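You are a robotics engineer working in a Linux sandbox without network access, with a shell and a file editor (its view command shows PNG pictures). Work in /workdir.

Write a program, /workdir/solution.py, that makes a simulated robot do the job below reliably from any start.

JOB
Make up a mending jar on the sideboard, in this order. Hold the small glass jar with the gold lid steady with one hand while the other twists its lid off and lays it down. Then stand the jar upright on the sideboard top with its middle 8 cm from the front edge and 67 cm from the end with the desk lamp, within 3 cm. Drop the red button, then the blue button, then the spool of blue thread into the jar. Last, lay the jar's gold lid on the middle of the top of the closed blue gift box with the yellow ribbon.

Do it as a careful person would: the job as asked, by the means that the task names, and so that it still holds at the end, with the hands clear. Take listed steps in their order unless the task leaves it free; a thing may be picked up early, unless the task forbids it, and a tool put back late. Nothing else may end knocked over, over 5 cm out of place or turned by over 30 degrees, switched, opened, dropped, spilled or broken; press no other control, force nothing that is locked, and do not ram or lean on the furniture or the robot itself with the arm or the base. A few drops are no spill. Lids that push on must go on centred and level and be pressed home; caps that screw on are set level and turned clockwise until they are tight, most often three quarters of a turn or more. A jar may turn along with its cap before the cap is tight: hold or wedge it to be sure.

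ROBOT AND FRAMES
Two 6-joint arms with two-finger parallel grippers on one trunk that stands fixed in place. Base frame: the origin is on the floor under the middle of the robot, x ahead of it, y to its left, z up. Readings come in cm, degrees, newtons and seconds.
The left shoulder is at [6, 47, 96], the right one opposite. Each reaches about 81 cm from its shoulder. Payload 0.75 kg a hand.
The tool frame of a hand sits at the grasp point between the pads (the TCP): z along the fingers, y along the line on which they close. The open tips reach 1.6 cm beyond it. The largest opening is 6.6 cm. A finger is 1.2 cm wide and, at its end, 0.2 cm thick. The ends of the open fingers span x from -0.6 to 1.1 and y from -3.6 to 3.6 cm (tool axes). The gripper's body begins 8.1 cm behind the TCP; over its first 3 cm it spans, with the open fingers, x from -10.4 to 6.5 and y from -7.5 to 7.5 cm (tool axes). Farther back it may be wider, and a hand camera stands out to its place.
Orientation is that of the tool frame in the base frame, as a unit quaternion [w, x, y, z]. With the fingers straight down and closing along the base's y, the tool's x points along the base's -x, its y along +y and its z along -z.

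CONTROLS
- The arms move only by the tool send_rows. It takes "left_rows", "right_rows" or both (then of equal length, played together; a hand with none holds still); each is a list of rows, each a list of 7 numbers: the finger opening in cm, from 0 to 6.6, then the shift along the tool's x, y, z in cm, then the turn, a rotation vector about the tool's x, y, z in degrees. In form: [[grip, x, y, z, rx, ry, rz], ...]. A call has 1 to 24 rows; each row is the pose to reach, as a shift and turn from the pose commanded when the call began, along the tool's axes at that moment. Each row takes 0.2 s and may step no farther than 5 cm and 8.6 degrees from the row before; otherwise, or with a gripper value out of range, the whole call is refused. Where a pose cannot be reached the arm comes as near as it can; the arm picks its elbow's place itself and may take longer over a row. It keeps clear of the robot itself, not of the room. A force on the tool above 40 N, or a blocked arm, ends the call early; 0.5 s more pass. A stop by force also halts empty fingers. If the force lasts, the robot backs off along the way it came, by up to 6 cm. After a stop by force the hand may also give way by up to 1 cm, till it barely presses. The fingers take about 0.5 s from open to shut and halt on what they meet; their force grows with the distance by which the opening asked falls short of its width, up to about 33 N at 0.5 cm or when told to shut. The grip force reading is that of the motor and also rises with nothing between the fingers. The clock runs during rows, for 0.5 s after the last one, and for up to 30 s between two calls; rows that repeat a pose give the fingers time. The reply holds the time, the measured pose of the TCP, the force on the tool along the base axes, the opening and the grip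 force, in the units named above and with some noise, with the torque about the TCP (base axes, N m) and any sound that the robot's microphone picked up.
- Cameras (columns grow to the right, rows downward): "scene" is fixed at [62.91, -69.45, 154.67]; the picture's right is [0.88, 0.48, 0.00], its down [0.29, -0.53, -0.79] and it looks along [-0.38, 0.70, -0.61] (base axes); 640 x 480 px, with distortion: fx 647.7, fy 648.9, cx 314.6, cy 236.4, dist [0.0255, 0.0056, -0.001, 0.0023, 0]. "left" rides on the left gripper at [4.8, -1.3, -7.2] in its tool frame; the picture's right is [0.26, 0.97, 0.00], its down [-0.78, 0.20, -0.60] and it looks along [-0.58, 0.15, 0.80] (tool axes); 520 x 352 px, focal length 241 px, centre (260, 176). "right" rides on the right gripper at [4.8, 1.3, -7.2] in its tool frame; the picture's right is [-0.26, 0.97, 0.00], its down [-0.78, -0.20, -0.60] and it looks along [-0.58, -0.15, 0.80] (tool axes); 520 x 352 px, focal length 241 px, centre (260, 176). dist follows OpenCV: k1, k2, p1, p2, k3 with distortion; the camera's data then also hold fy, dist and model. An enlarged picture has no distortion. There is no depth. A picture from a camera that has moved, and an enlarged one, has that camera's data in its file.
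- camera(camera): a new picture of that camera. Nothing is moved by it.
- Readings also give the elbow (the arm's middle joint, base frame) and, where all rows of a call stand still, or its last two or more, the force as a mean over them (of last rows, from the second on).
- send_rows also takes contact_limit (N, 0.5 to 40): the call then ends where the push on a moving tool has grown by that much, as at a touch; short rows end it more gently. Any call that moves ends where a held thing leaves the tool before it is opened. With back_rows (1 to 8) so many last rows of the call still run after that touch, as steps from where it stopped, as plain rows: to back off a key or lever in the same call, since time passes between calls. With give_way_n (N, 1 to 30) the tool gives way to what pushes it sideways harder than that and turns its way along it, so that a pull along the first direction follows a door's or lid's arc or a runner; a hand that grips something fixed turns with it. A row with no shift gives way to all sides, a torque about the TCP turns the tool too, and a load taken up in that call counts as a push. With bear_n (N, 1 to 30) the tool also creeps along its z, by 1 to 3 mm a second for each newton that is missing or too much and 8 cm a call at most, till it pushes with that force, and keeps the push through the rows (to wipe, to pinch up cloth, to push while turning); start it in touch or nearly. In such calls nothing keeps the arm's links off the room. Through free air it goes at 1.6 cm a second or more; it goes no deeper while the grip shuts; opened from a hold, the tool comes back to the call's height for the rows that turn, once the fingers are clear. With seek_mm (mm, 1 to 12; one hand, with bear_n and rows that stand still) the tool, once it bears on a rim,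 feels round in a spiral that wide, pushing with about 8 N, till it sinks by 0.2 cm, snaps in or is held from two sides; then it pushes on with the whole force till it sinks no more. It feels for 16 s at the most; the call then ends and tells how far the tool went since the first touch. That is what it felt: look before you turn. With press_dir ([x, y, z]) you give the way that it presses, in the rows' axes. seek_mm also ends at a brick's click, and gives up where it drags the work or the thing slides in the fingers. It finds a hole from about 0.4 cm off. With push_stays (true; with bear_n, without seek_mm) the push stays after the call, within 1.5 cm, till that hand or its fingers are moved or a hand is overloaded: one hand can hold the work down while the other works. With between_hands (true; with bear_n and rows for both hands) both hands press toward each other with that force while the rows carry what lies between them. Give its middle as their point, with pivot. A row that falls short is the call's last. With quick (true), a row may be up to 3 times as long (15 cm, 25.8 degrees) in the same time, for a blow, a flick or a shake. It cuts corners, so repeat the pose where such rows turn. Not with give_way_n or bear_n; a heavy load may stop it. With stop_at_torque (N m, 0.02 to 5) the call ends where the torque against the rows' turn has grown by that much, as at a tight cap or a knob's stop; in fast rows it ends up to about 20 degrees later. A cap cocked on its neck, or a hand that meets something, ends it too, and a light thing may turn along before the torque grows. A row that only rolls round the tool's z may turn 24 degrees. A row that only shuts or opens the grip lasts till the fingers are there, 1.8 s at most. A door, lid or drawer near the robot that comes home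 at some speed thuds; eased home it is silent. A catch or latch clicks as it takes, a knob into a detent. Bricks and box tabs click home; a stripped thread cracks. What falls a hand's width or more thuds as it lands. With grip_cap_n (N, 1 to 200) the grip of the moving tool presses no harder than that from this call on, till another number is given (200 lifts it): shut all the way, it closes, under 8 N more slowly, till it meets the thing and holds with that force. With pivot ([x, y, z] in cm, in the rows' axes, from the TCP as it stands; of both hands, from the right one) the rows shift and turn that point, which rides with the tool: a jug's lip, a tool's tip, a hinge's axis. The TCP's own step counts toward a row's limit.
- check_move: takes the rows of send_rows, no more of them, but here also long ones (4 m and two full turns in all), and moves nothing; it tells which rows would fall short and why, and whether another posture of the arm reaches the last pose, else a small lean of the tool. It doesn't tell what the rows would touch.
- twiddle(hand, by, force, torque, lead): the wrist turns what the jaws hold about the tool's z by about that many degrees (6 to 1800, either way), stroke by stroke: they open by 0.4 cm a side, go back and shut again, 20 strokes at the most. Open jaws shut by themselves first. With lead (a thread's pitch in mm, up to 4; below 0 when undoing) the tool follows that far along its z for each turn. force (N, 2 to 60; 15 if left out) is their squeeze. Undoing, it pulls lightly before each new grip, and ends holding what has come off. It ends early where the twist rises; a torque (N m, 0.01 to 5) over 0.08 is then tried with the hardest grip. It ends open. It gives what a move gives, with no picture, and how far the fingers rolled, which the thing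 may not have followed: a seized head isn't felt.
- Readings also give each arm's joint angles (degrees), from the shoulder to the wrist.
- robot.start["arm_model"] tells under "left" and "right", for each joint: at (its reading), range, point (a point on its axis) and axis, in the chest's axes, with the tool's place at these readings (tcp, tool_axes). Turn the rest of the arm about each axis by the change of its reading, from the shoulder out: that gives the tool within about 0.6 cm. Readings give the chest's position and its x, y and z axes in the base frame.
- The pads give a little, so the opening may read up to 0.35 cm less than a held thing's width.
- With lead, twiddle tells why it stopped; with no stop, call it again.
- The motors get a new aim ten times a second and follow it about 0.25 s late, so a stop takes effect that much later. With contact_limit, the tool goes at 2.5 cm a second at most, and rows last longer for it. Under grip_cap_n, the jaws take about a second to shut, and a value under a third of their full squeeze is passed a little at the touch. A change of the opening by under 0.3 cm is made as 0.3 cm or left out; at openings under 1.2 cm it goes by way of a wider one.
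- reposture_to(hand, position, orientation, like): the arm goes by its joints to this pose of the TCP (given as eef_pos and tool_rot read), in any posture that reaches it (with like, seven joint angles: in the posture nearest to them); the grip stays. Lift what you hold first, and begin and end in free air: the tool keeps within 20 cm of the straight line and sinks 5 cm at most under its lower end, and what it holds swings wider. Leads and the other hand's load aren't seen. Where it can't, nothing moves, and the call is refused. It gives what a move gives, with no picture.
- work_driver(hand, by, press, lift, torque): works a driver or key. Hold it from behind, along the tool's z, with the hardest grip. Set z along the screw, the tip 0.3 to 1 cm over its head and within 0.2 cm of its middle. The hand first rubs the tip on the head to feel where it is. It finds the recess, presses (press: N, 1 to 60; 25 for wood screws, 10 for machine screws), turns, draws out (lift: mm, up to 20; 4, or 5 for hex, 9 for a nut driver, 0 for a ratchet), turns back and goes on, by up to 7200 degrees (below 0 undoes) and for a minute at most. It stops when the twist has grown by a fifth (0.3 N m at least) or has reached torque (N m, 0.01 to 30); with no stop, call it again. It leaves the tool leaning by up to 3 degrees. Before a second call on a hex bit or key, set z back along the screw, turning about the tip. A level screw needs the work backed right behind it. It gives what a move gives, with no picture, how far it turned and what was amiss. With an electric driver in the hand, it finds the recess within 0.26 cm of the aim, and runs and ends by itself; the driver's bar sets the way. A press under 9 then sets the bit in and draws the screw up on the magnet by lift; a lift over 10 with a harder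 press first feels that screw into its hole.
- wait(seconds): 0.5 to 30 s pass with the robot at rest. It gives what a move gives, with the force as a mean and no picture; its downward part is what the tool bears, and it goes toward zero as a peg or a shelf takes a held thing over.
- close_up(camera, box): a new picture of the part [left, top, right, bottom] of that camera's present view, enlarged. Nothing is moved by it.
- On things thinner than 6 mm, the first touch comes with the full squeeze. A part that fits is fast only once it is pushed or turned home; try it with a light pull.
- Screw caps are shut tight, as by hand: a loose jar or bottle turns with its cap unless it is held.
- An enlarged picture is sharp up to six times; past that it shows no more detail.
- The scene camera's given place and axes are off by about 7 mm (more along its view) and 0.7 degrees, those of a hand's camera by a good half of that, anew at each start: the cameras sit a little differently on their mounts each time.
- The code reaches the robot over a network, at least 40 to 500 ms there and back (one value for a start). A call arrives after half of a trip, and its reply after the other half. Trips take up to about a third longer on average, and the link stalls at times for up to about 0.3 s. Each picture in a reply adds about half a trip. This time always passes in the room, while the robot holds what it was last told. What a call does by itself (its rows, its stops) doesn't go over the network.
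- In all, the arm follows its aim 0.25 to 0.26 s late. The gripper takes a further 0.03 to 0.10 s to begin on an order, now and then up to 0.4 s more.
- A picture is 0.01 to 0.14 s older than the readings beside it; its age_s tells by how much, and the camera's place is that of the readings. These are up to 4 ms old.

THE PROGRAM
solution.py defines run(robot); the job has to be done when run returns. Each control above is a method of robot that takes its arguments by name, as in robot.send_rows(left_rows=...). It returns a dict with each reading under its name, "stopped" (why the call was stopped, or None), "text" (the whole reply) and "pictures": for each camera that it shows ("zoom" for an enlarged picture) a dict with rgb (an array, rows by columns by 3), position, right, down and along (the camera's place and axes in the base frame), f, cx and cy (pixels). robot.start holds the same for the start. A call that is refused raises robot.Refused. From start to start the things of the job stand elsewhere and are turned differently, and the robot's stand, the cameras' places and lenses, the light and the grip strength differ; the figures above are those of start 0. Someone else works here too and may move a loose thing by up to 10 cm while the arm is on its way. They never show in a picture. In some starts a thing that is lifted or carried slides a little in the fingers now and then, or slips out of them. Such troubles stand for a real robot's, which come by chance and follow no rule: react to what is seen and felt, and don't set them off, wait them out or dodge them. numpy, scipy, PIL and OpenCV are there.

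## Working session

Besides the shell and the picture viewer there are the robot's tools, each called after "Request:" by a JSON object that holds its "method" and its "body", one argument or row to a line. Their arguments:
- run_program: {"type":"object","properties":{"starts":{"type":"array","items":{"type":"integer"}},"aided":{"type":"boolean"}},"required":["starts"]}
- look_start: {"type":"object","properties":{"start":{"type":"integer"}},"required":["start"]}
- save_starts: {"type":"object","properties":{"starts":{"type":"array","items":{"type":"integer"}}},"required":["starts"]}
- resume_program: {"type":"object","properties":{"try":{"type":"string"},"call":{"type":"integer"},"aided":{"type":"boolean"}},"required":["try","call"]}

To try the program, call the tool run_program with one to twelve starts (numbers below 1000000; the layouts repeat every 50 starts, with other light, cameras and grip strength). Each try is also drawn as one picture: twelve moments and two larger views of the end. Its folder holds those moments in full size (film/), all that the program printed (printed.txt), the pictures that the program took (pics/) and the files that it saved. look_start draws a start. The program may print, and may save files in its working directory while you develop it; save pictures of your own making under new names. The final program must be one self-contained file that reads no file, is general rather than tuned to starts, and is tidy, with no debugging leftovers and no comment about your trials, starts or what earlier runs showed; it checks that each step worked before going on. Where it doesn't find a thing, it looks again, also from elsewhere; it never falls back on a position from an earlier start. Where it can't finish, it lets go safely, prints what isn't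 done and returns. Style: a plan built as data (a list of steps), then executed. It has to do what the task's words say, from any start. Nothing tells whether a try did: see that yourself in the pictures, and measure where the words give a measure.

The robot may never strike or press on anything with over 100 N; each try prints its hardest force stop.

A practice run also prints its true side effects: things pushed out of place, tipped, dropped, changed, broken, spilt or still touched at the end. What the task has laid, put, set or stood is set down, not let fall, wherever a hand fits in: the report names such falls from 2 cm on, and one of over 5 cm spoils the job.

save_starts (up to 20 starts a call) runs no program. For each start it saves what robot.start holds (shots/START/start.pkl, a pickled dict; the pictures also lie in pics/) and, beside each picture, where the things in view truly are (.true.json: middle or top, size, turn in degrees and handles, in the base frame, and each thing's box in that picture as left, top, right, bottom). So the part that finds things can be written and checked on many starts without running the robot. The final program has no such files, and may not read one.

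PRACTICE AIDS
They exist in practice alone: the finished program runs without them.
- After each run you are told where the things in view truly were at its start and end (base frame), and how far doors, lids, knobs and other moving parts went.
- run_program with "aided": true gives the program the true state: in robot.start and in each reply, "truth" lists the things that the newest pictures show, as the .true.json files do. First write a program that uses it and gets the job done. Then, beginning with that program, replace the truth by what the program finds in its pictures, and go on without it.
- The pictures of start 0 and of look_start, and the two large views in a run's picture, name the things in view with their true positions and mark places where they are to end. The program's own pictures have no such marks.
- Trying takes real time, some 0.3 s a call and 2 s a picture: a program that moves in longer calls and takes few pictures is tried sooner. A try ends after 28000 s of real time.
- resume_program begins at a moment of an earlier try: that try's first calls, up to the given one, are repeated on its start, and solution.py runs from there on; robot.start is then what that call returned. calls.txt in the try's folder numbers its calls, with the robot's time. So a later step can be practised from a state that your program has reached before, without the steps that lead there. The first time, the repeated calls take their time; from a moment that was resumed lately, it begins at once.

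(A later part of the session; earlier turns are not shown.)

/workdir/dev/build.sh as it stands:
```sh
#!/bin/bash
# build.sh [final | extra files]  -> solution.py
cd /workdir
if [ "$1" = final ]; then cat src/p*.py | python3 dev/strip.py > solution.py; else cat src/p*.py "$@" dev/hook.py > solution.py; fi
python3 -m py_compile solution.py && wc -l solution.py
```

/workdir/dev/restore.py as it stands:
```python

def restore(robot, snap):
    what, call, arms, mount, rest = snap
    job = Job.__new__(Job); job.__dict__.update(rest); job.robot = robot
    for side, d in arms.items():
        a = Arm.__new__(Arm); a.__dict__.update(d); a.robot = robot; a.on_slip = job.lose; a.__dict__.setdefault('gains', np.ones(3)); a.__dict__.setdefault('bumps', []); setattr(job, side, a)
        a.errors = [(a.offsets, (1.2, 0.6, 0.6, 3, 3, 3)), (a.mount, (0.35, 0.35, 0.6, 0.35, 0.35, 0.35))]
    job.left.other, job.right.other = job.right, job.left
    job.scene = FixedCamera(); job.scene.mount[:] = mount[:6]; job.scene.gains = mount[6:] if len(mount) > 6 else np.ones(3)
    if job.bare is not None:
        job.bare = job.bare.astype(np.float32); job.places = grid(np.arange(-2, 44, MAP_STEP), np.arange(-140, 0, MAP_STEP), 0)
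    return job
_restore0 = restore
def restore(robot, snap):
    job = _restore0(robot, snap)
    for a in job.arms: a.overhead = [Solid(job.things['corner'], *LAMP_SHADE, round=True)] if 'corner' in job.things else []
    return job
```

Request:
{"method": "run_program", "body": {
  "starts": [91,141,191,118],
  "aided": true
}}

```text
start 91: the program ran to its end; ended at 867 s after 497 calls; force stops 0; side effects: none; picture: runs/058_start91/film.png
truly, at the start (base frame, cm): small honey jar middle [50.0, 8.0, 95.5], turned -90.0 degrees; sideboard top top [54.8, -9.0, 80.0], turned -90.0 degrees; coat button middle [60.0, 4.3, 80.2], turned 27.0 degrees; jar small top [50.0, 8.0, 92.7], turned -90.0 degrees; coat button middle [35.7, -5.4, 80.2], turned -150.0 degrees; thread spool middle [49.0, -14.1, 82.1], turned 169.0 degrees; small honey jar lid middle [50.0, 8.0, 98.2], turned -90.0 degrees; gift box lid middle [50.0, 8.0, 89.7], turned -90.0 degrees; coin middle [41.0, -21.0, 80.1], turned -90.0 degrees; gift box middle [50.0, 8.0, 84.8], turned -90.0 degrees; coin middle [39.0, -25.0, 80.1], turned -90.0 degrees; coin middle [41.0, -29.0, 80.1], turned -90.0 degrees; cash box key middle [53.9, -18.1, 83.6], turned to 0.0 degrees (shut 0.0, open 90.0); coin middle [39.0, -33.0, 80.1], turned -90.0 degrees
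truly, at the end (base frame, cm): small honey jar middle [43.0, -6.3, 83.2], turned -111.0 degrees; sideboard top top [54.8, -9.0, 80.0], turned -90.0 degrees; coat button middle [43.8, -6.2, 80.6], turned 9.0 degrees; jar small top [43.0, -6.3, 80.4], turned -111.0 degrees; coat button middle [42.2, -6.0, 81.1], turned -123.0 degrees; thread spool middle [43.2, -6.4, 83.5], turned -132.0 degrees; small honey jar lid middle [50.0, 7.8, 92.9], turned 100.0 degrees; gift box lid middle [50.0, 7.7, 89.7], turned -91.0 degrees; twenty pence till key middle [46.0, -45.8, 93.4], slid to -0.0 (shut 0.0, open 0.4); fifty pence till key middle [46.0, -51.4, 93.4], slid to -0.0 (shut 0.0, open 0.4); coin middle [39.0, -33.0, 80.1], turned -90.0 degrees; coin middle [39.0, -25.0, 80.1], turned -90.0 degrees; coin middle [41.0, -29.0, 80.1], turned -90.0 degrees; coin middle [41.0, -21.0, 80.1], turned -90.0 degrees; one pound fifty till key middle [46.0, -57.0, 93.4], slid to -0.0 (shut 0.0, open 0.4)
truly, parts that move: cash box key turns from 0 (shut) to 90 (open) degrees: 0 at the start, 0 to 0 on the way, 0 at the end; fifty pence till key slides from 0 (shut) to 4 (open) mm: -0 at the start, -0 to -0 on the way, -0 at the end; one pound fifty till key slides from 0 (shut) to 4 (open) mm: -0 at the start, -0 to -0 on the way, -0 at the end; desk lamp switch slides from 0 (shut) to 2 (open) mm: -0 at the start, -0 to -0 on the way, -0 at the end; twenty pence till key slides from 0 (shut) to 4 (open) mm: -0 at the start, -0 to -0 on the way, -0 at the end; cash box lid turns from 0 (shut) to 105 (open) degrees: -0 at the start, -0 to -0 on the way, -0 at the end; top sideboard drawer slides from 0 (shut) to 308 (open) mm: 0 at the start, 0 to 0 on the way, 0 at the end; middle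 sideboard drawer slides from 0 (shut) to 308 (open) mm: 0 at the start, 0 to 0 on the way, 0 at the end
drop the red button into the jar: no hand can get at the red button
drop the red button into the jar: no hand can get at the red button
drop the red button into the jar: the red button is not where it was
drop the red button into the jar: the right hand cannot reach where it has to go
drop the red button into the jar: the red button is not where it was
drop the red button into the jar: the red button is not where it was
lay the lid on the gift box: the lid is not on the middle of the box
lay the lid on the gift box: the lid has been moved

start 141: the program ran to its end; ended at 568 s after 316 calls; force stops 0; side effects: none; picture: runs/058_start141/film.png
truly, at the start (base frame, cm): small honey jar middle [50.0, 8.0, 95.5], turned -90.0 degrees; sideboard top top [54.8, -9.0, 80.0], turned -90.0 degrees; coat button middle [60.0, 4.3, 80.2], turned 27.0 degrees; jar small top [50.0, 8.0, 92.7], turned -90.0 degrees; coat button middle [35.7, -5.4, 80.2], turned -150.0 degrees; thread spool middle [49.0, -14.1, 82.1], turned 169.0 degrees; small honey jar lid middle [50.0, 8.0, 98.2], turned -90.0 degrees; gift box lid middle [50.0, 8.0, 89.7], turned -90.0 degrees; coin middle [41.0, -21.0, 80.1], turned -90.0 degrees; coin middle [39.0, -25.0, 80.1], turned -90.0 degrees; coin middle [41.0, -29.0, 80.1], turned -90.0 degrees; cash box key middle [53.9, -18.1, 83.6], turned to 0.0 degrees (shut 0.0, open 90.0); coin middle [39.0, -33.0, 80.1], turned -90.0 degrees
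truly, at the end (base frame, cm): small honey jar middle [43.0, -6.0, 83.2], turned -109.0 degrees; sideboard top top [54.8, -9.0, 80.0], turned -90.0 degrees; coat button middle [43.1, -5.9, 80.6], turned 39.0 degrees; jar small top [43.0, -6.0, 80.4], turned -109.0 degrees; thread spool middle [43.5, -5.8, 83.5], turned -153.0 degrees; small honey jar lid middle [50.1, 8.0, 92.9], turned -111.0 degrees; gift box lid middle [50.1, 7.9, 89.7], turned -91.0 degrees; twenty pence till key middle [46.0, -45.8, 93.4], slid to -0.0 (shut 0.0, open 0.4); fifty pence till key middle [46.0, -51.4, 93.4], slid to -0.0 (shut 0.0, open 0.4); coin middle [39.0, -33.0, 80.1], turned -90.0 degrees; coin middle [39.0, -25.0, 80.1], turned -90.0 degrees; coin middle [41.0, -29.0, 80.1], turned -90.0 degrees; coin middle [41.0, -21.0, 80.1], turned -90.0 degrees; one pound fifty till key middle [46.0, -57.0, 93.4], slid to -0.0 (shut 0.0, open 0.4)
truly, parts that move: cash box key turns from 0 (shut) to 90 (open) degrees: 0 at the start, 0 to 0 on the way, 0 at the end; fifty pence till key slides from 0 (shut) to 4 (open) mm: -0 at the start, -0 to -0 on the way, -0 at the end; one pound fifty till key slides from 0 (shut) to 4 (open) mm: -0 at the start, -0 to -0 on the way, -0 at the end; desk lamp switch slides from 0 (shut) to 2 (open) mm: -0 at the start, -0 to -0 on the way, -0 at the end; twenty pence till key slides from 0 (shut) to 4 (open) mm: -0 at the start, -0 to -0 on the way, -0 at the end; cash box lid turns from 0 (shut) to 105 (open) degrees: -0 at the start, -0 to -0 on the way, -0 at the end; top sideboard drawer slides from 0 (shut) to 308 (open) mm: 0 at the start, 0 to 0 on the way, 0 at the end
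drop the red button into the jar: no hand can get at the red button
drop the red button into the jar: no hand can get at the red button
drop the red button into the jar: the red button has been moved
drop the red button into the jar: the red button is not where it was

start 191: the program ran to its end; ended at 598 s after 328 calls; force stops 0; side effects: stock gift box lid was pushed out of place; stock gift box was pushed out of place; picture: runs/058_start191/film.png
truly, at the start (base frame, cm): small honey jar middle [50.0, 8.0, 95.5], turned -90.0 degrees; coat button middle [60.0, 4.3, 80.2], turned 27.0 degrees; jar small top [50.0, 8.0, 92.7], turned -90.0 degrees; coat button middle [35.7, -5.4, 80.2], turned -150.0 degrees; thread spool middle [49.0, -14.1, 82.1], turned 169.0 degrees; small honey jar lid middle [50.0, 8.0, 98.2], turned -90.0 degrees; gift box lid middle [50.0, 8.0, 89.7], turned -90.0 degrees; twenty pence till key middle [46.0, -45.8, 93.4], slid to -0.0 (shut 0.0, open 0.4); fifty pence till key middle [46.0, -51.4, 93.4], slid to -0.0 (shut 0.0, open 0.4); one pound fifty till key middle [46.0, -57.0, 93.4], slid to -0.0 (shut 0.0, open 0.4); clear till key middle [46.0, -62.6, 93.4], slid to -0.0 (shut 0.0, open 0.4); shop till middle [53.0, -57.0, 90.2], turned -90.0 degrees; till drawer middle [47.6, -57.0, 83.2], slid to 0.0 (shut 0.0, open 15.0); coin middle [39.0, -33.0, 80.1], turned -90.0 degrees; gift box middle [50.0, 8.0, 84.8], turned -90.0 degrees; coin middle [41.0, -29.0, 80.1], turned -90.0 degrees
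truly, at the end (base frame, cm): small honey jar middle [42.9, -6.0, 83.2], turned -124.0 degrees; coat button middle [55.6, 4.2, 81.4], turned 81.0 degrees; jar small top [42.9, -6.0, 80.4], turned -124.0 degrees; coat button middle [35.7, -5.4, 80.2], turned -150.0 degrees; thread spool middle [49.0, -14.1, 82.1], turned 169.0 degrees; small honey jar lid middle [47.6, -26.4, 80.8], turned 130.0 degrees; gift box lid middle [49.3, 14.6, 89.7], turned -97.0 degrees; twenty pence till key middle [46.0, -45.8, 93.4], slid to -0.0 (shut 0.0, open 0.4); coin middle [39.0, -33.0, 80.1], turned -90.0 degrees; fifty pence till key middle [46.0, -51.4, 93.4], slid to -0.0 (shut 0.0, open 0.4); coin middle [39.0, -25.0, 80.1], turned -90.0 degrees; coin middle [41.0, -29.0, 80.1], turned -90.0 degrees; coin middle [41.0, -21.0, 80.1], turned -90.0 degrees
truly, parts that move: twenty pence till key slides from 0 (shut) to 4 (open) mm: -0 at the start, -0 to -0 on the way, -0 at the end; fifty pence till key slides from 0 (shut) to 4 (open) mm: -0 at the start, -0 to -0 on the way, -0 at the end; one pound fifty till key slides from 0 (shut) to 4 (open) mm: -0 at the start, -0 to -0 on the way, -0 at the end; clear till key slides from 0 (shut) to 4 (open) mm: -0 at the start, -0 to -0 on the way, -0 at the end; till drawer slides from 0 (shut) to 150 (open) mm: 0 at the start, 0 to 0 on the way, 0 at the end; desk lamp switch slides from 0 (shut) to 2 (open) mm: -0 at the start, -0 to -0 on the way, -0 at the end; cash box key turns from 0 (shut) to 90 (open) degrees: 0 at the start, 0 to 0 on the way, 0 at the end; cash box lid turns from 0 (shut) to 105 (open) degrees: -0 at the start, -0 to -0 on the way, -0 at the end
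drop the red button into the jar: no hand can get at the red button
drop the red button into the jar: no hand can get at the red button
drop the red button into the jar: the red button is not where it was
drop the red button into the jar: the red button is not where it was
drop the red button into the jar: the right hand cannot reach where it has to go
drop the red button into the jar: the red button is not where it was
drop the red button into the jar: the red button is not where it was
Not done: drop the red button into the jar; drop the blue button into the jar; drop the spool into the jar; push the gift box back, if it had to make way; lay the lid on the gift box; draw the hands clear

start 118: the program ran to its end; ended at 471 s after 314 calls; force stops 0; side effects: none; picture: runs/058_start118/film.png
truly, at the start (base frame, cm): small honey jar middle [45.0, 8.0, 95.5], turned -90.0 degrees; sideboard top top [49.8, -9.0, 80.0], turned -90.0 degrees; coat button middle [43.8, -5.4, 80.2], turned -111.0 degrees; jar small top [45.0, 8.0, 92.7], turned -90.0 degrees; coat button middle [46.9, -12.7, 80.2], turned -178.0 degrees; thread spool middle [39.9, -18.4, 82.1], turned -27.0 degrees; small honey jar lid middle [45.0, 8.0, 98.2], turned -90.0 degrees; gift box lid middle [45.0, 8.0, 89.7], turned -90.0 degrees; gift box middle [45.0, 8.0, 84.8], turned -90.0 degrees; coin middle [36.0, -21.0, 80.1], turned -90.0 degrees; coin middle [34.0, -25.0, 80.1], turned -90.0 degrees; cash box key middle [48.9, -18.1, 83.6], turned to 0.0 degrees (shut 0.0, open 90.0); coin middle [36.0, -29.0, 80.1], turned -90.0 degrees; cash box lid middle [57.8, -18.0, 87.6], turned to -0.0 degrees (shut 0.0, open 105.0); coin middle [34.0, -33.0, 80.1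], turned -90.0 degrees
truly, at the end (base frame, cm): small honey jar middle [37.2, -6.0, 83.2], turned -111.0 degrees; sideboard top top [49.8, -9.0, 80.0], turned -90.0 degrees; coat button middle [37.4, -6.1, 80.6], turned -130.0 degrees; jar small top [37.2, -6.0, 80.4], turned -111.0 degrees; coat button middle [37.9, -5.7, 81.1], turned -147.0 degrees; thread spool middle [37.7, -6.0, 83.5], turned -19.0 degrees; small honey jar lid middle [45.3, 8.0, 92.9], turned -119.0 degrees; gift box lid middle [45.0, 8.0, 89.7], turned -90.0 degrees; twenty pence till key middle [41.0, -45.8, 93.4], slid to -0.0 (shut 0.0, open 0.4); fifty pence till key middle [41.0, -51.4, 93.4], slid to -0.0 (shut 0.0, open 0.4); coin middle [34.0, -33.0, 80.1], turned -90.0 degrees; coin middle [34.0, -25.0, 80.1], turned -90.0 degrees; coin middle [36.0, -29.0, 80.1], turned -90.0 degrees; coin middle [36.0, -21.0, 80.1], turned -90.0 degrees
truly, parts that move: cash box key turns from 0 (shut) to 90 (open) degrees: 0 at the start, 0 to 0 on the way, 0 at the end; cash box lid turns from 0 (shut) to 105 (open) degrees: -0 at the start, -0 to -0 on the way, -0 at the end; twenty pence till key slides from 0 (shut) to 4 (open) mm: -0 at the start, -0 to -0 on the way, -0 at the end; fifty pence till key slides from 0 (shut) to 4 (open) mm: -0 at the start, -0 to -0 on the way, -0 at the end; one pound fifty till key slides from 0 (shut) to 4 (open) mm: -0 at the start, -0 to -0 on the way, -0 at the end; clear till key slides from 0 (shut) to 4 (open) mm: -0 at the start, -0 to -0 on the way, -0 at the end; desk lamp switch slides from 0 (shut) to 2 (open) mm: -0 at the start, -0 to -0 on the way, -0 at the end; top sideboard drawer slides from 0 (shut) to 308 (open) mm: 0 at the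 start, 0 to 0 on the way, 0 at the end
```

```bash
cd /workdir; for s in 191 141 91; do echo == $s; awk '/^== drop the red/{f=1} /^== drop the blue/{f=0} f' runs/058_start$s/dbg.txt | grep -vE "^(touch plan None|  le|push plan|in jar|release|==)" | sed 's/np.float64//g; s/array//g' | cut -c1-175 | tail -n +3 | head -42; done
```

```text
== 191
touch plan ('right', ([ 0.57,  0.55, -0.61]), (1.0198174610542052), (0.9037328563968469)) -inf
touch plan ('right', ([ 0.62,  0.44, -0.64]), (1.6248396571002148), (0.792320398607117)) -inf
drag 0.7 [-8.15  0.23  0.  ]
touch plan ('right', ([ 0.63,  0.43, -0.64]), (1.6767553436902756), (0.7868868631299668)) -inf
drag 1 [-7.14  2.23  0.  ]
touch plan ('left', ([ 0.75, -0.04, -0.66]), (1.6005934078411999), (0.6020033313802726)) -inf
drag 1 [-5.15  0.22  0.  ]
travel right [48.23 -4.79 92.16] 1 0.6 [ 39.  32.  76.  25.  43. -69.]
   settle 0 [ 0.09 -0.12 -0.03] 0.2
travel right [ 16.32 -32.25 114.01] 1 1.4 [ 55. -31. 103.   0. 108.   0.]
travel left [ 42.82  17.44 106.  ] 1 2.5 [ 39.  24.  57.   0. 100.   2.]
travel left [ 42.82  29.64 106.  ] 1 0.0 [ 17.   1.  91.  17.  76. -57.]
pushed 6 [49.91 13.9  80.  ] [50.02 14.13 80.  ] [0.   0.   0.68] 0.9166666666666666 [([50.1, 14.2], 80.0, 0)]
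touch plan ('right', ([ 0.63,  0.44, -0.64]), (1.6271268805334467), (0.78726738114574)) -inf
drag 0.7 [-9.15  0.23  0.  ]
travel left [ 16.32  32.27 114.01] 1 0.0 [ 55. -31. 103.   0. 108.  -0.]
travel right [54.87  1.07 86.62] 1 0.0 [ 47.  48.  67. -31.  19.   0.]
   settle 0 [ 0.02 -0.16 -1.06] 1.0
   settle 1 [0.04 0.05 0.2 ] 0.5
spot red button [59.61  4.09 80.  ] [-0.35 -0.18  0.  ] 0.98 [([60.0, 4.3], 80.0, 0), ([35.7, -5.4], 80.0, 0)]
   settle 0 [-0.03  0.13  0.89] 0.8
   settle 1 [ 0.13  0.1  -0.03] 1.1
   settle 2 [ 0.06 -0.15 -0.08] 0.3
spot red button [59.56  4.04 80.  ] [-0.05 -0.05  0.  ] 0.9 [([60.0, 4.3], 80.0, 0), ([35.7, -5.4], 80.0, 0)]
   settle 0 [-0.07  0.01 -0.07] 0.1
   touch 0.35 [ 0.1   0.14 -0.1 ]
wiped [-2.42 -0.63 -0.5 ] [-6.41  0.16  0.  ]
clings red button 0.62 0.57 2.28 3.4
spot red button [59.53  4.11 80.  ] [2.25 0.55 0.  ] 0.93 [([59.9, 4.3], 80.0, 0), ([35.7, -5.4], 80.0, 0)]
touch plan ('right', ([ 0.61,  0.44, -0.66]), (1.6114431143625128), (0.7439127166608146)) -inf
drag 0.7 [-8.72  0.39  0.  ]
travel right [54.86  0.9  86.63] 1 0.0 [ 47.  47.  67. -31.  19.   1.]
   settle 0 [ 0.02 -0.04  0.05] 0.2
spot red button [59.56  4.08 80.  ] [ 0.03 -0.03  0.  ] 0.97 [([59.9, 4.3], 80.0, 0), ([35.7, -5.4], 80.0, 0)]
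   settle 0 [-0.08  0.02 -0.15] 0.3
spot red button [59.45  4.   80.  ] [-0.12 -0.08  0.  ] 0.78 [([59.9, 4.3], 80.0, 0), ([35.7, -5.4], 80.0, 0)]
   settle 0 [ 0.04 -0.04 -0.14] 0.1
   settle 1 [ 0.07 -0.01  0.05] 0.2
   touch 0.35 [ 0.06  0.06 -0.05]
wiped [-2.42 -0.31 -0.45] [-6.11  0.27  0.  ]
clings red button 0.24 0.23 0.74 1.4
spot red button [57.97  4.1  80.  ] [0.92 0.37 0.  ] 0.98 [([58.2, 4.2], 80.0, 180), ([35.7, -5.4], 80.0, 0)]
== 141
touch plan ('right', ([ 0.53,  0.53, -0.66]), (0.9539411869017673), (0.8032434842971956)) -inf
drag 0.25 [-10.08  -3.67   0.  ]
touch plan ('right', ([ 0.59,  0.46, -0.66]), (1.7376181399903357), (0.7635127151889423)) -inf
drag 0.7 [-8.08  0.33  0.  ]
touch plan ('right', ([ 0.67,  0.38, -0.64]), (1.90734594150512), (0.7518983573049107)) -inf
drag 1 [-5.08 -0.67  0.  ]
touch plan ('left', ([ 0.76, -0.04, -0.65]), (1.6393101644382568), (0.5795650270980339)) -inf
drag 1 [-7.08  0.33  0.  ]
travel right [48.03 -4.81 92.16] 1 0.7 [ 40.  32.  77.  25.  43. -69.]
   settle 0 [ 0.06 -0.04  0.03] 0.4
travel right [ 16.31 -32.26 113.99] 1 1.3 [ 55. -31. 103.   0. 108.  -0.]
travel left [ 42.74  17.85 106.  ] 1 2.5 [38. 23. 58. -0. 99.  1.]
travel left [ 40.24  11.03 106.  ] 1 2.5 [ 50.  24.  56.  -8.  93. 112.]
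pushed 6 [49.78 14.01 80.  ] [49.85 14.32 80.  ] [ 0.    0.   -0.55] 0.8923076923076922 [([50.0, 14.3], 80.0, 0)]
touch plan ('right', ([ 0.62,  0.43, -0.66]), (1.7760102646741602), (0.755184288275313)) -inf
drag 0.7 [-9.08  0.33  0.  ]
travel left [ 16.31  32.26 113.99] 1 2.5 [ 55. -31. 103.  -0. 108.  -0.]
travel right [55.12  0.82 86.64] 1 0.0 [ 46.  47.  67. -25.  18.  -5.]
   settle 0 [ 0.03 -0.04 -0.78] 0.5
spot red button [52.67  2.18 80.  ] [-6.97 -2.05  0.  ] 0.65 [([53.0, 2.4], 80.0, 0), ([35.7, -5.4], 80.0, 0)]
TROUBLE the red button has been moved 155
pick red button ('right', ([52.36,  2.  , 81.68]), (44.0), 4.4, (0.7), (0.9), ([0., 0., 1.]))
travel right [52.36  2.   88.68] 3 -0.2 [ 51.  46.  62. -27.  33.  39.]
spot red button [52.67  2.18 80.  ] [0. 0. 0.] 0.0 [([53.0, 2.4], 80.0, 0), ([35.7, -5.4], 80.0, 0)]
TROUBLE the red button is not where it was 159
travel right [ 36.19 -11.   106.  ] 1 0.0 [50. 23. 57.  0. 99.  2.]
spot jar [42.75 -6.06 80.  ] [-0.03 -0.    0.  ] 1.0 [([43.0, -6.0], 80.0, 0)]
travel right [ 38.71 -22.56 106.  ] 1 2.5 [ 29.   1.  91.  17.  76. -56.]
spot jar [42.76 -6.12 80.  ] [ 0.01 -0.06  0.  ] 1.0 [([43.0, -6.0], 80.0, 0)]
travel right [ 33.11  -5.41 106.  ] 1 2.5 [ 60.  24.  56.  -8.  93. 111.]
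spot jar [42.85 -6.03 80.  ] [0.09 0.09 0.  ] 1.0 [([43.0, -6.0], 80.0, 0)]
travel right [ 16.31 -32.26 113.99] 1 2.5 [ 55. -31. 103.  -0. 108.  -0.]
travel left [ 39.26  13.7  106.  ] 1 2.5 [45. 24. 57.  0. 99.  1.]
travel left [ 47.77  18.89 106.  ] 1 2.5 [ 28.  20.  65.  16.  82. -51.]
travel left [ 36.53   8.18 106.  ] 1 2.5 [ 55.  24.  58.  -8.  92. 110.]
recognise red button [52.74  2.43 80.  ] [0. 0. 1.] [1. 1. 0. 1.] [([53.0, 2.4], 80.0, 0), ([35.7, -5.4], 80.0, 0)]
pick red button ('right', ([52.51,  2.27, 81.74]), (36.0), 4.4, (0.5), (0.71), ([0., 0., 1.]))
travel left [ 16.31  32.26 113.99] 1 2.5 [ 55. -31. 103.  -0. 108.   0.]
travel right [52.51  2.27 88.74] 1 0.0 [ 49.  50.  51. -12.  44.  20.]
   settle 0 [ 0.02  0.02 -1.04] 0.8
   settle 1 [-0.   -0.07  0.03] 0.8
spot red button [52.67  2.33 80.  ] [-0.07 -0.1   0.  ] 0.43 [([53.0, 2.4], 80.0, 0), ([35.7, -5.4], 80.0, 0)]
== 91
touch plan ('right', ([ 0.53,  0.53, -0.66]), (1.0149188913065557), (0.8135449226854999)) -inf
touch plan ('right', ([ 0.61,  0.44, -0.66]), (1.6684709638985344), (0.7666472822422334)) -inf
drag 0.7 [-9.    0.04  0.  ]
touch plan ('right', ([ 0.62,  0.43, -0.65]), (1.6455700816756693), (0.764429219058643)) -inf
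drag 1 [-5.99  2.03  0.  ]
touch plan ('left', ([ 0.74, -0.06, -0.67]), (1.6223458021712223), (0.576874241883847)) -inf
drag 1 [-7.    0.03  0.  ]
travel right [48.86 -5.55 91.74] 1 0.2 [ 35.  34.  77.  39.  46. -79.]
   settle 0 [ 0.   -0.03 -0.06] 0.2
travel right [ 16.3  -32.26 114.  ] 1 1.2 [ 55. -31. 103.   0. 108.   0.]
travel left [ 42.6  17.6 106. ] 1 2.5 [39. 23. 58. -0. 99.  2.]
travel left [ 42.88  29.37 106.  ] 1 0.0 [ 18.   1.  91.  17.  76. -57.]
pushed 6 [49.87 13.93 80.  ] [49.98 14.12 80.  ] [ 0.    0.   -0.86] 0.8857142857142858 [([50.1, 14.3], 80.0, 0)]
touch plan ('right', ([ 0.62,  0.43, -0.65]), (1.7090960586226958), (0.7665284403774676)) -inf
drag 0.7 [-7.01 -0.97  0.  ]
travel left [ 16.3   32.26 114.  ] 1 0.0 [ 55. -31. 103.   0. 108.  -0.]
travel right [54.71  1.04 86.68] 1 0.0 [ 47.  47.  66. -29.  20.  -2.]
   settle 0 [ 0.07 -0.22 -0.99] 1.0
   settle 1 [ 0.01 -0.11 -0.14] 1.1
   settle 2 [-0.12  0.17  0.21] 0.4
spot red button [59.69  4.08 80.  ] [-0.06 -0.11  0.  ] 1.0 [([60.0, 4.3], 80.0, 0), ([35.7, -5.4], 80.0, 0)]
   settle 0 [0.   0.09 0.75] 0.5
   settle 1 [0.14 0.11 0.1 ] 0.8
spot red button [59.58  3.95 80.  ] [-0.11 -0.13  0.  ] 0.92 [([60.0, 4.3], 80.0, 0), ([35.7, -5.4], 80.0, 0)]
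   settle 0 [ 0.02 -0.04 -0.13] 0.4
   settle 1 [0.03 0.03 0.2 ] 0.5
   settle 2 [ 0.02 -0.07 -0.34] 0.4
   settle 3 [-0.01 -0.19 -0.3 ] 0.9
   settle 4 [0.1  0.07 0.5 ] 0.8
   settle 5 [0.03 0.14 0.13] 0.3
   touch 0.35 [-0.07  0.11 -0.15]
   touch 0.75 [ 0.03  0.17 -0.16]
wiped [-2.46 -1.01 -0.46] [-4.9  -0.68  0.  ]
clings red button 0.21 0.21 0.63 1.56
spot red button [59.    3.96 80.  ] [1.83 0.86 0.  ] 0.26 [([58.8, 3.4], 80.0, 90), ([35.7, -5.4], 80.0, 0)]
touch plan ('right', ([ 0.59,  0.42, -0.69]), (1.7125486205419795), (0.6933951621590893)) -inf
drag 0.7 [-5.27 -2.75  0.  ]
travel right [54.25  0.89 86.94] 1 0.0 [ 47.  47.  66. -22.  23.  -8.]
   settle 0 [ 0.14 -0.01  0.09] 0.3
spot red button [58.94  3.99 80.  ] [-0.07  0.03  0.  ] 0.26 [([58.8, 3.4], 80.0, 90), ([35.7, -5.4], 80.0, 0)]
   settle 0 [-0.2   0.07 -0.08] 0.5
spot red button [58.96  4.   80.  ] [0.02 0.01 0.  ] 0.23 [([58.8, 3.4], 80.0, 90), ([35.7, -5.4], 80.0, 0)]
```

```bash
cd /workdir && cat dev/resume.sh dev/x_pull.py; sed -n 1,37p dev/hook.py; sed -n 50,70p dev/hook.py; cat dev/u17.py; grep -n "^==" runs/058_start191/dbg.txt | tail -8
```

```text
#!/bin/bash
# resume.sh run call -> solution.py that goes on from the snapshot taken at that call
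cd /workdir
python3 - "$1" "$2" <<'P'
import sys,pickle,zlib,base64
snap=[s for s in pickle.load(open(f'runs/{sys.argv[1]}/snaps.pkl','rb')) if s[1]==int(sys.argv[2])][0]
blob=base64.b64encode(zlib.compress(pickle.dumps(snap))).decode()
open('dev/_res.py','w').write(open('dev/restore.py').read()+f"""
CALL0 = {snap[1]}
def run(robot):
    import pickle,zlib,base64
    snap = pickle.loads(zlib.decompress(base64.b64decode('{blob}')))
    execute(restore(robot, snap), PLAN[[p[0] for p in PLAN].index(snap[0]):])
""")
P
dev/build.sh dev/_res.py $3
def experiment(job):
    n='red button';home=job.where(n)[:3,3].copy();base=job.plan_touch(n,np.array([0.5,6,0]));rel=shifted(base.pose,-home)
    wipe=Arm.wipe;res=[]
    for press,off in [(1,(0,0)),(1.8,(0,0)),(1,(-.4,0)),(1,(.4,0)),(1,(0,.6)),(1.8,(0,.6)),(1,(0,-.5)),(1.8,(-.4,0)),(1.8,(0,0)),(1,(0,0)),(1,(-.4,.4)),(1.8,(.4,0)),(1,(-.7,0))]:
        try:
            Arm.wipe=lambda s,sh:wipe(s,sh,press)
            p=job.where(n)[:3,3].copy()
            job.drag(replace(base,pose=shifted(rel,p+(*off,0))),n,np.array([0.2,3,0]))
            q=job.where(n)[:3,3].copy();res.append((press,off,round(q[1]-p[1],1)));D('RESULT',res[-1])
            Arm.wipe=wipe
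            if q[1]-home[1]>2: job.drag(replace(base,pose=shifted(rel,q+(0,.6,0))),n,np.array([0,home[1]-q[1],0]))
        except Trouble as t: D('T',t)
    print([(a,b,float(c)) for a,b,c in res])
PLAN[6]=(PLAN[6][0],experiment,());PLAN=PLAN[:7]


# ---- DEV ONLY
import pickle as _pickle, time as _time, traceback as _tb
np.set_printoptions(precision=2, suppress=True, linewidth=200)
class _Rec:
    def __init__(s, robot):
        s._r = robot; s.start = robot.start; s.Refused = robot.Refused; s.log = []; s.truth = {}
        s._note(robot.start)
    def _note(s, r):
        for t in r.get('truth') or []:
            s.truth.setdefault(t['name'], []).append(t)
    def __getattr__(s, name):
        f = getattr(s._r, name)
        def g(**kw):
            r = f(**kw); s.log.append((name, kw, r)); s._note(r)
            if r.get('stopped'): D('STOP', len(s.log), name, r['stopped'])
            return r
        return g
_LINES = []
def D(*a):
    _LINES.append(' '.join(str(x) for x in a))
_run = run
def run(robot):
    rec = _Rec(robot); t = _time.process_time()
    globals()['REC'] = rec
    try:
        _run(rec)
    except Exception:
        D(_tb.format_exc()); print(_tb.format_exc()[-200:])
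    finally:
        D('cpu', round(_time.process_time() - t), 'calls', len(rec.log))
        open('dbg.txt', 'w').write('\n'.join(_LINES) + '\n')
        _pickle.dump((robot.start, rec.log), open('rec.pkl', 'wb')); _pickle.dump(_SNAPS, open('snaps.pkl', 'wb'))
def TRUTH(name):
    key = {'red button': 'coat button', 'blue button': 'coat button', 'spool': 'thread spool', 'lid': 'small honey jar lid', 'jar': 'small honey jar', 'closed jar': 'small honey jar', 'gift box': 'gift box'}[name]
    for _, _, r in REC.log[::-1]:
exec(open('/workdir/dev/off.py').read())
d='/workdir/runs/'+sys.argv[1];job=job_at(sys.argv[1]);st,log=pickle.load(open(d+'/rec.pkl','rb'));a=job.left
print(a.limits)
for i,(n,kw,r) in enumerate(log):
    if 'left_eef_pos' in r: a.read(r)
    if int(sys.argv[2])<=i+1<=int(sys.argv[3]):
        b=[(t['centre'],t['tilt']) for t in r.get('truth') or [] if t['name']=='coat button' and t['centre'][1]>0]
        print(i+1,n[:6],len(kw.get('left_rows',[])),a.pose[:3,3],a.true_joints[:3].round(),'w',a.width,r.get('left_force'),b,'STOP' if r.get('stopped') else '')
66:== stand the jar on its spot 94
89:== drop the red button into the jar 131
92:== drop the red button into the jar 131
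95:== drop the red button into the jar 131
162:== drop the red button into the jar 219
186:== drop the red button into the jar 250
218:== drop the red button into the jar 290
225:== drop the red button into the jar 295
```

```bash
cd /workdir && ls && wc -l src/*.py && cat dev/resume.sh dev/x_pull.py
```

```text
__pycache__
dev
pics
runs
shots
solution.py
src
start0
   168 src/p1_geometry.py
   295 src/p2_arm.py
   332 src/p3_vision.py
   102 src/p4_room.py
   124 src/p5_survey.py
   203 src/p6_job.py
   530 src/p7_hands.py
   389 src/p8_plan.py
  2143 total
#!/bin/bash
# resume.sh run call -> solution.py that goes on from the snapshot taken at that call
cd /workdir
python3 - "$1" "$2" <<'P'
import sys,pickle,zlib,base64
snap=[s for s in pickle.load(open(f'runs/{sys.argv[1]}/snaps.pkl','rb')) if s[1]==int(sys.argv[2])][0]
blob=base64.b64encode(zlib.compress(pickle.dumps(snap))).decode()
open('dev/_res.py','w').write(open('dev/restore.py').read()+f"""
CALL0 = {snap[1]}
def run(robot):
    import pickle,zlib,base64
    snap = pickle.loads(zlib.decompress(base64.b64decode('{blob}')))
    execute(restore(robot, snap), PLAN[[p[0] for p in PLAN].index(snap[0]):])
""")
P
dev/build.sh dev/_res.py $3
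def experiment(job):
    n='red button';home=job.where(n)[:3,3].copy();base=job.plan_touch(n,np.array([0.5,6,0]));rel=shifted(base.pose,-home)
    wipe=Arm.wipe;res=[]
    for press,off in [(1,(0,0)),(1.8,(0,0)),(1,(-.4,0)),(1,(.4,0)),(1,(0,.6)),(1.8,(0,.6)),(1,(0,-.5)),(1.8,(-.4,0)),(1.8,(0,0)),(1,(0,0)),(1,(-.4,.4)),(1.8,(.4,0)),(1,(-.7,0))]:
        try:
            Arm.wipe=lambda s,sh:wipe(s,sh,press)
            p=job.where(n)[:3,3].copy()
            job.drag(replace(base,pose=shifted(rel,p+(*off,0))),n,np.array([0.2,3,0]))
            q=job.where(n)[:3,3].copy();res.append((press,off,round(q[1]-p[1],1)));D('RESULT',res[-1])
            Arm.wipe=wipe
            if q[1]-home[1]>2: job.drag(replace(base,pose=shifted(rel,q+(0,.6,0))),n,np.array([0,home[1]-q[1],0]))
        except Trouble as t: D('T',t)
    print([(a,b,float(c)) for a,b,c in res])
PLAN[6]=(PLAN[6][0],experiment,());PLAN=PLAN[:7]
```

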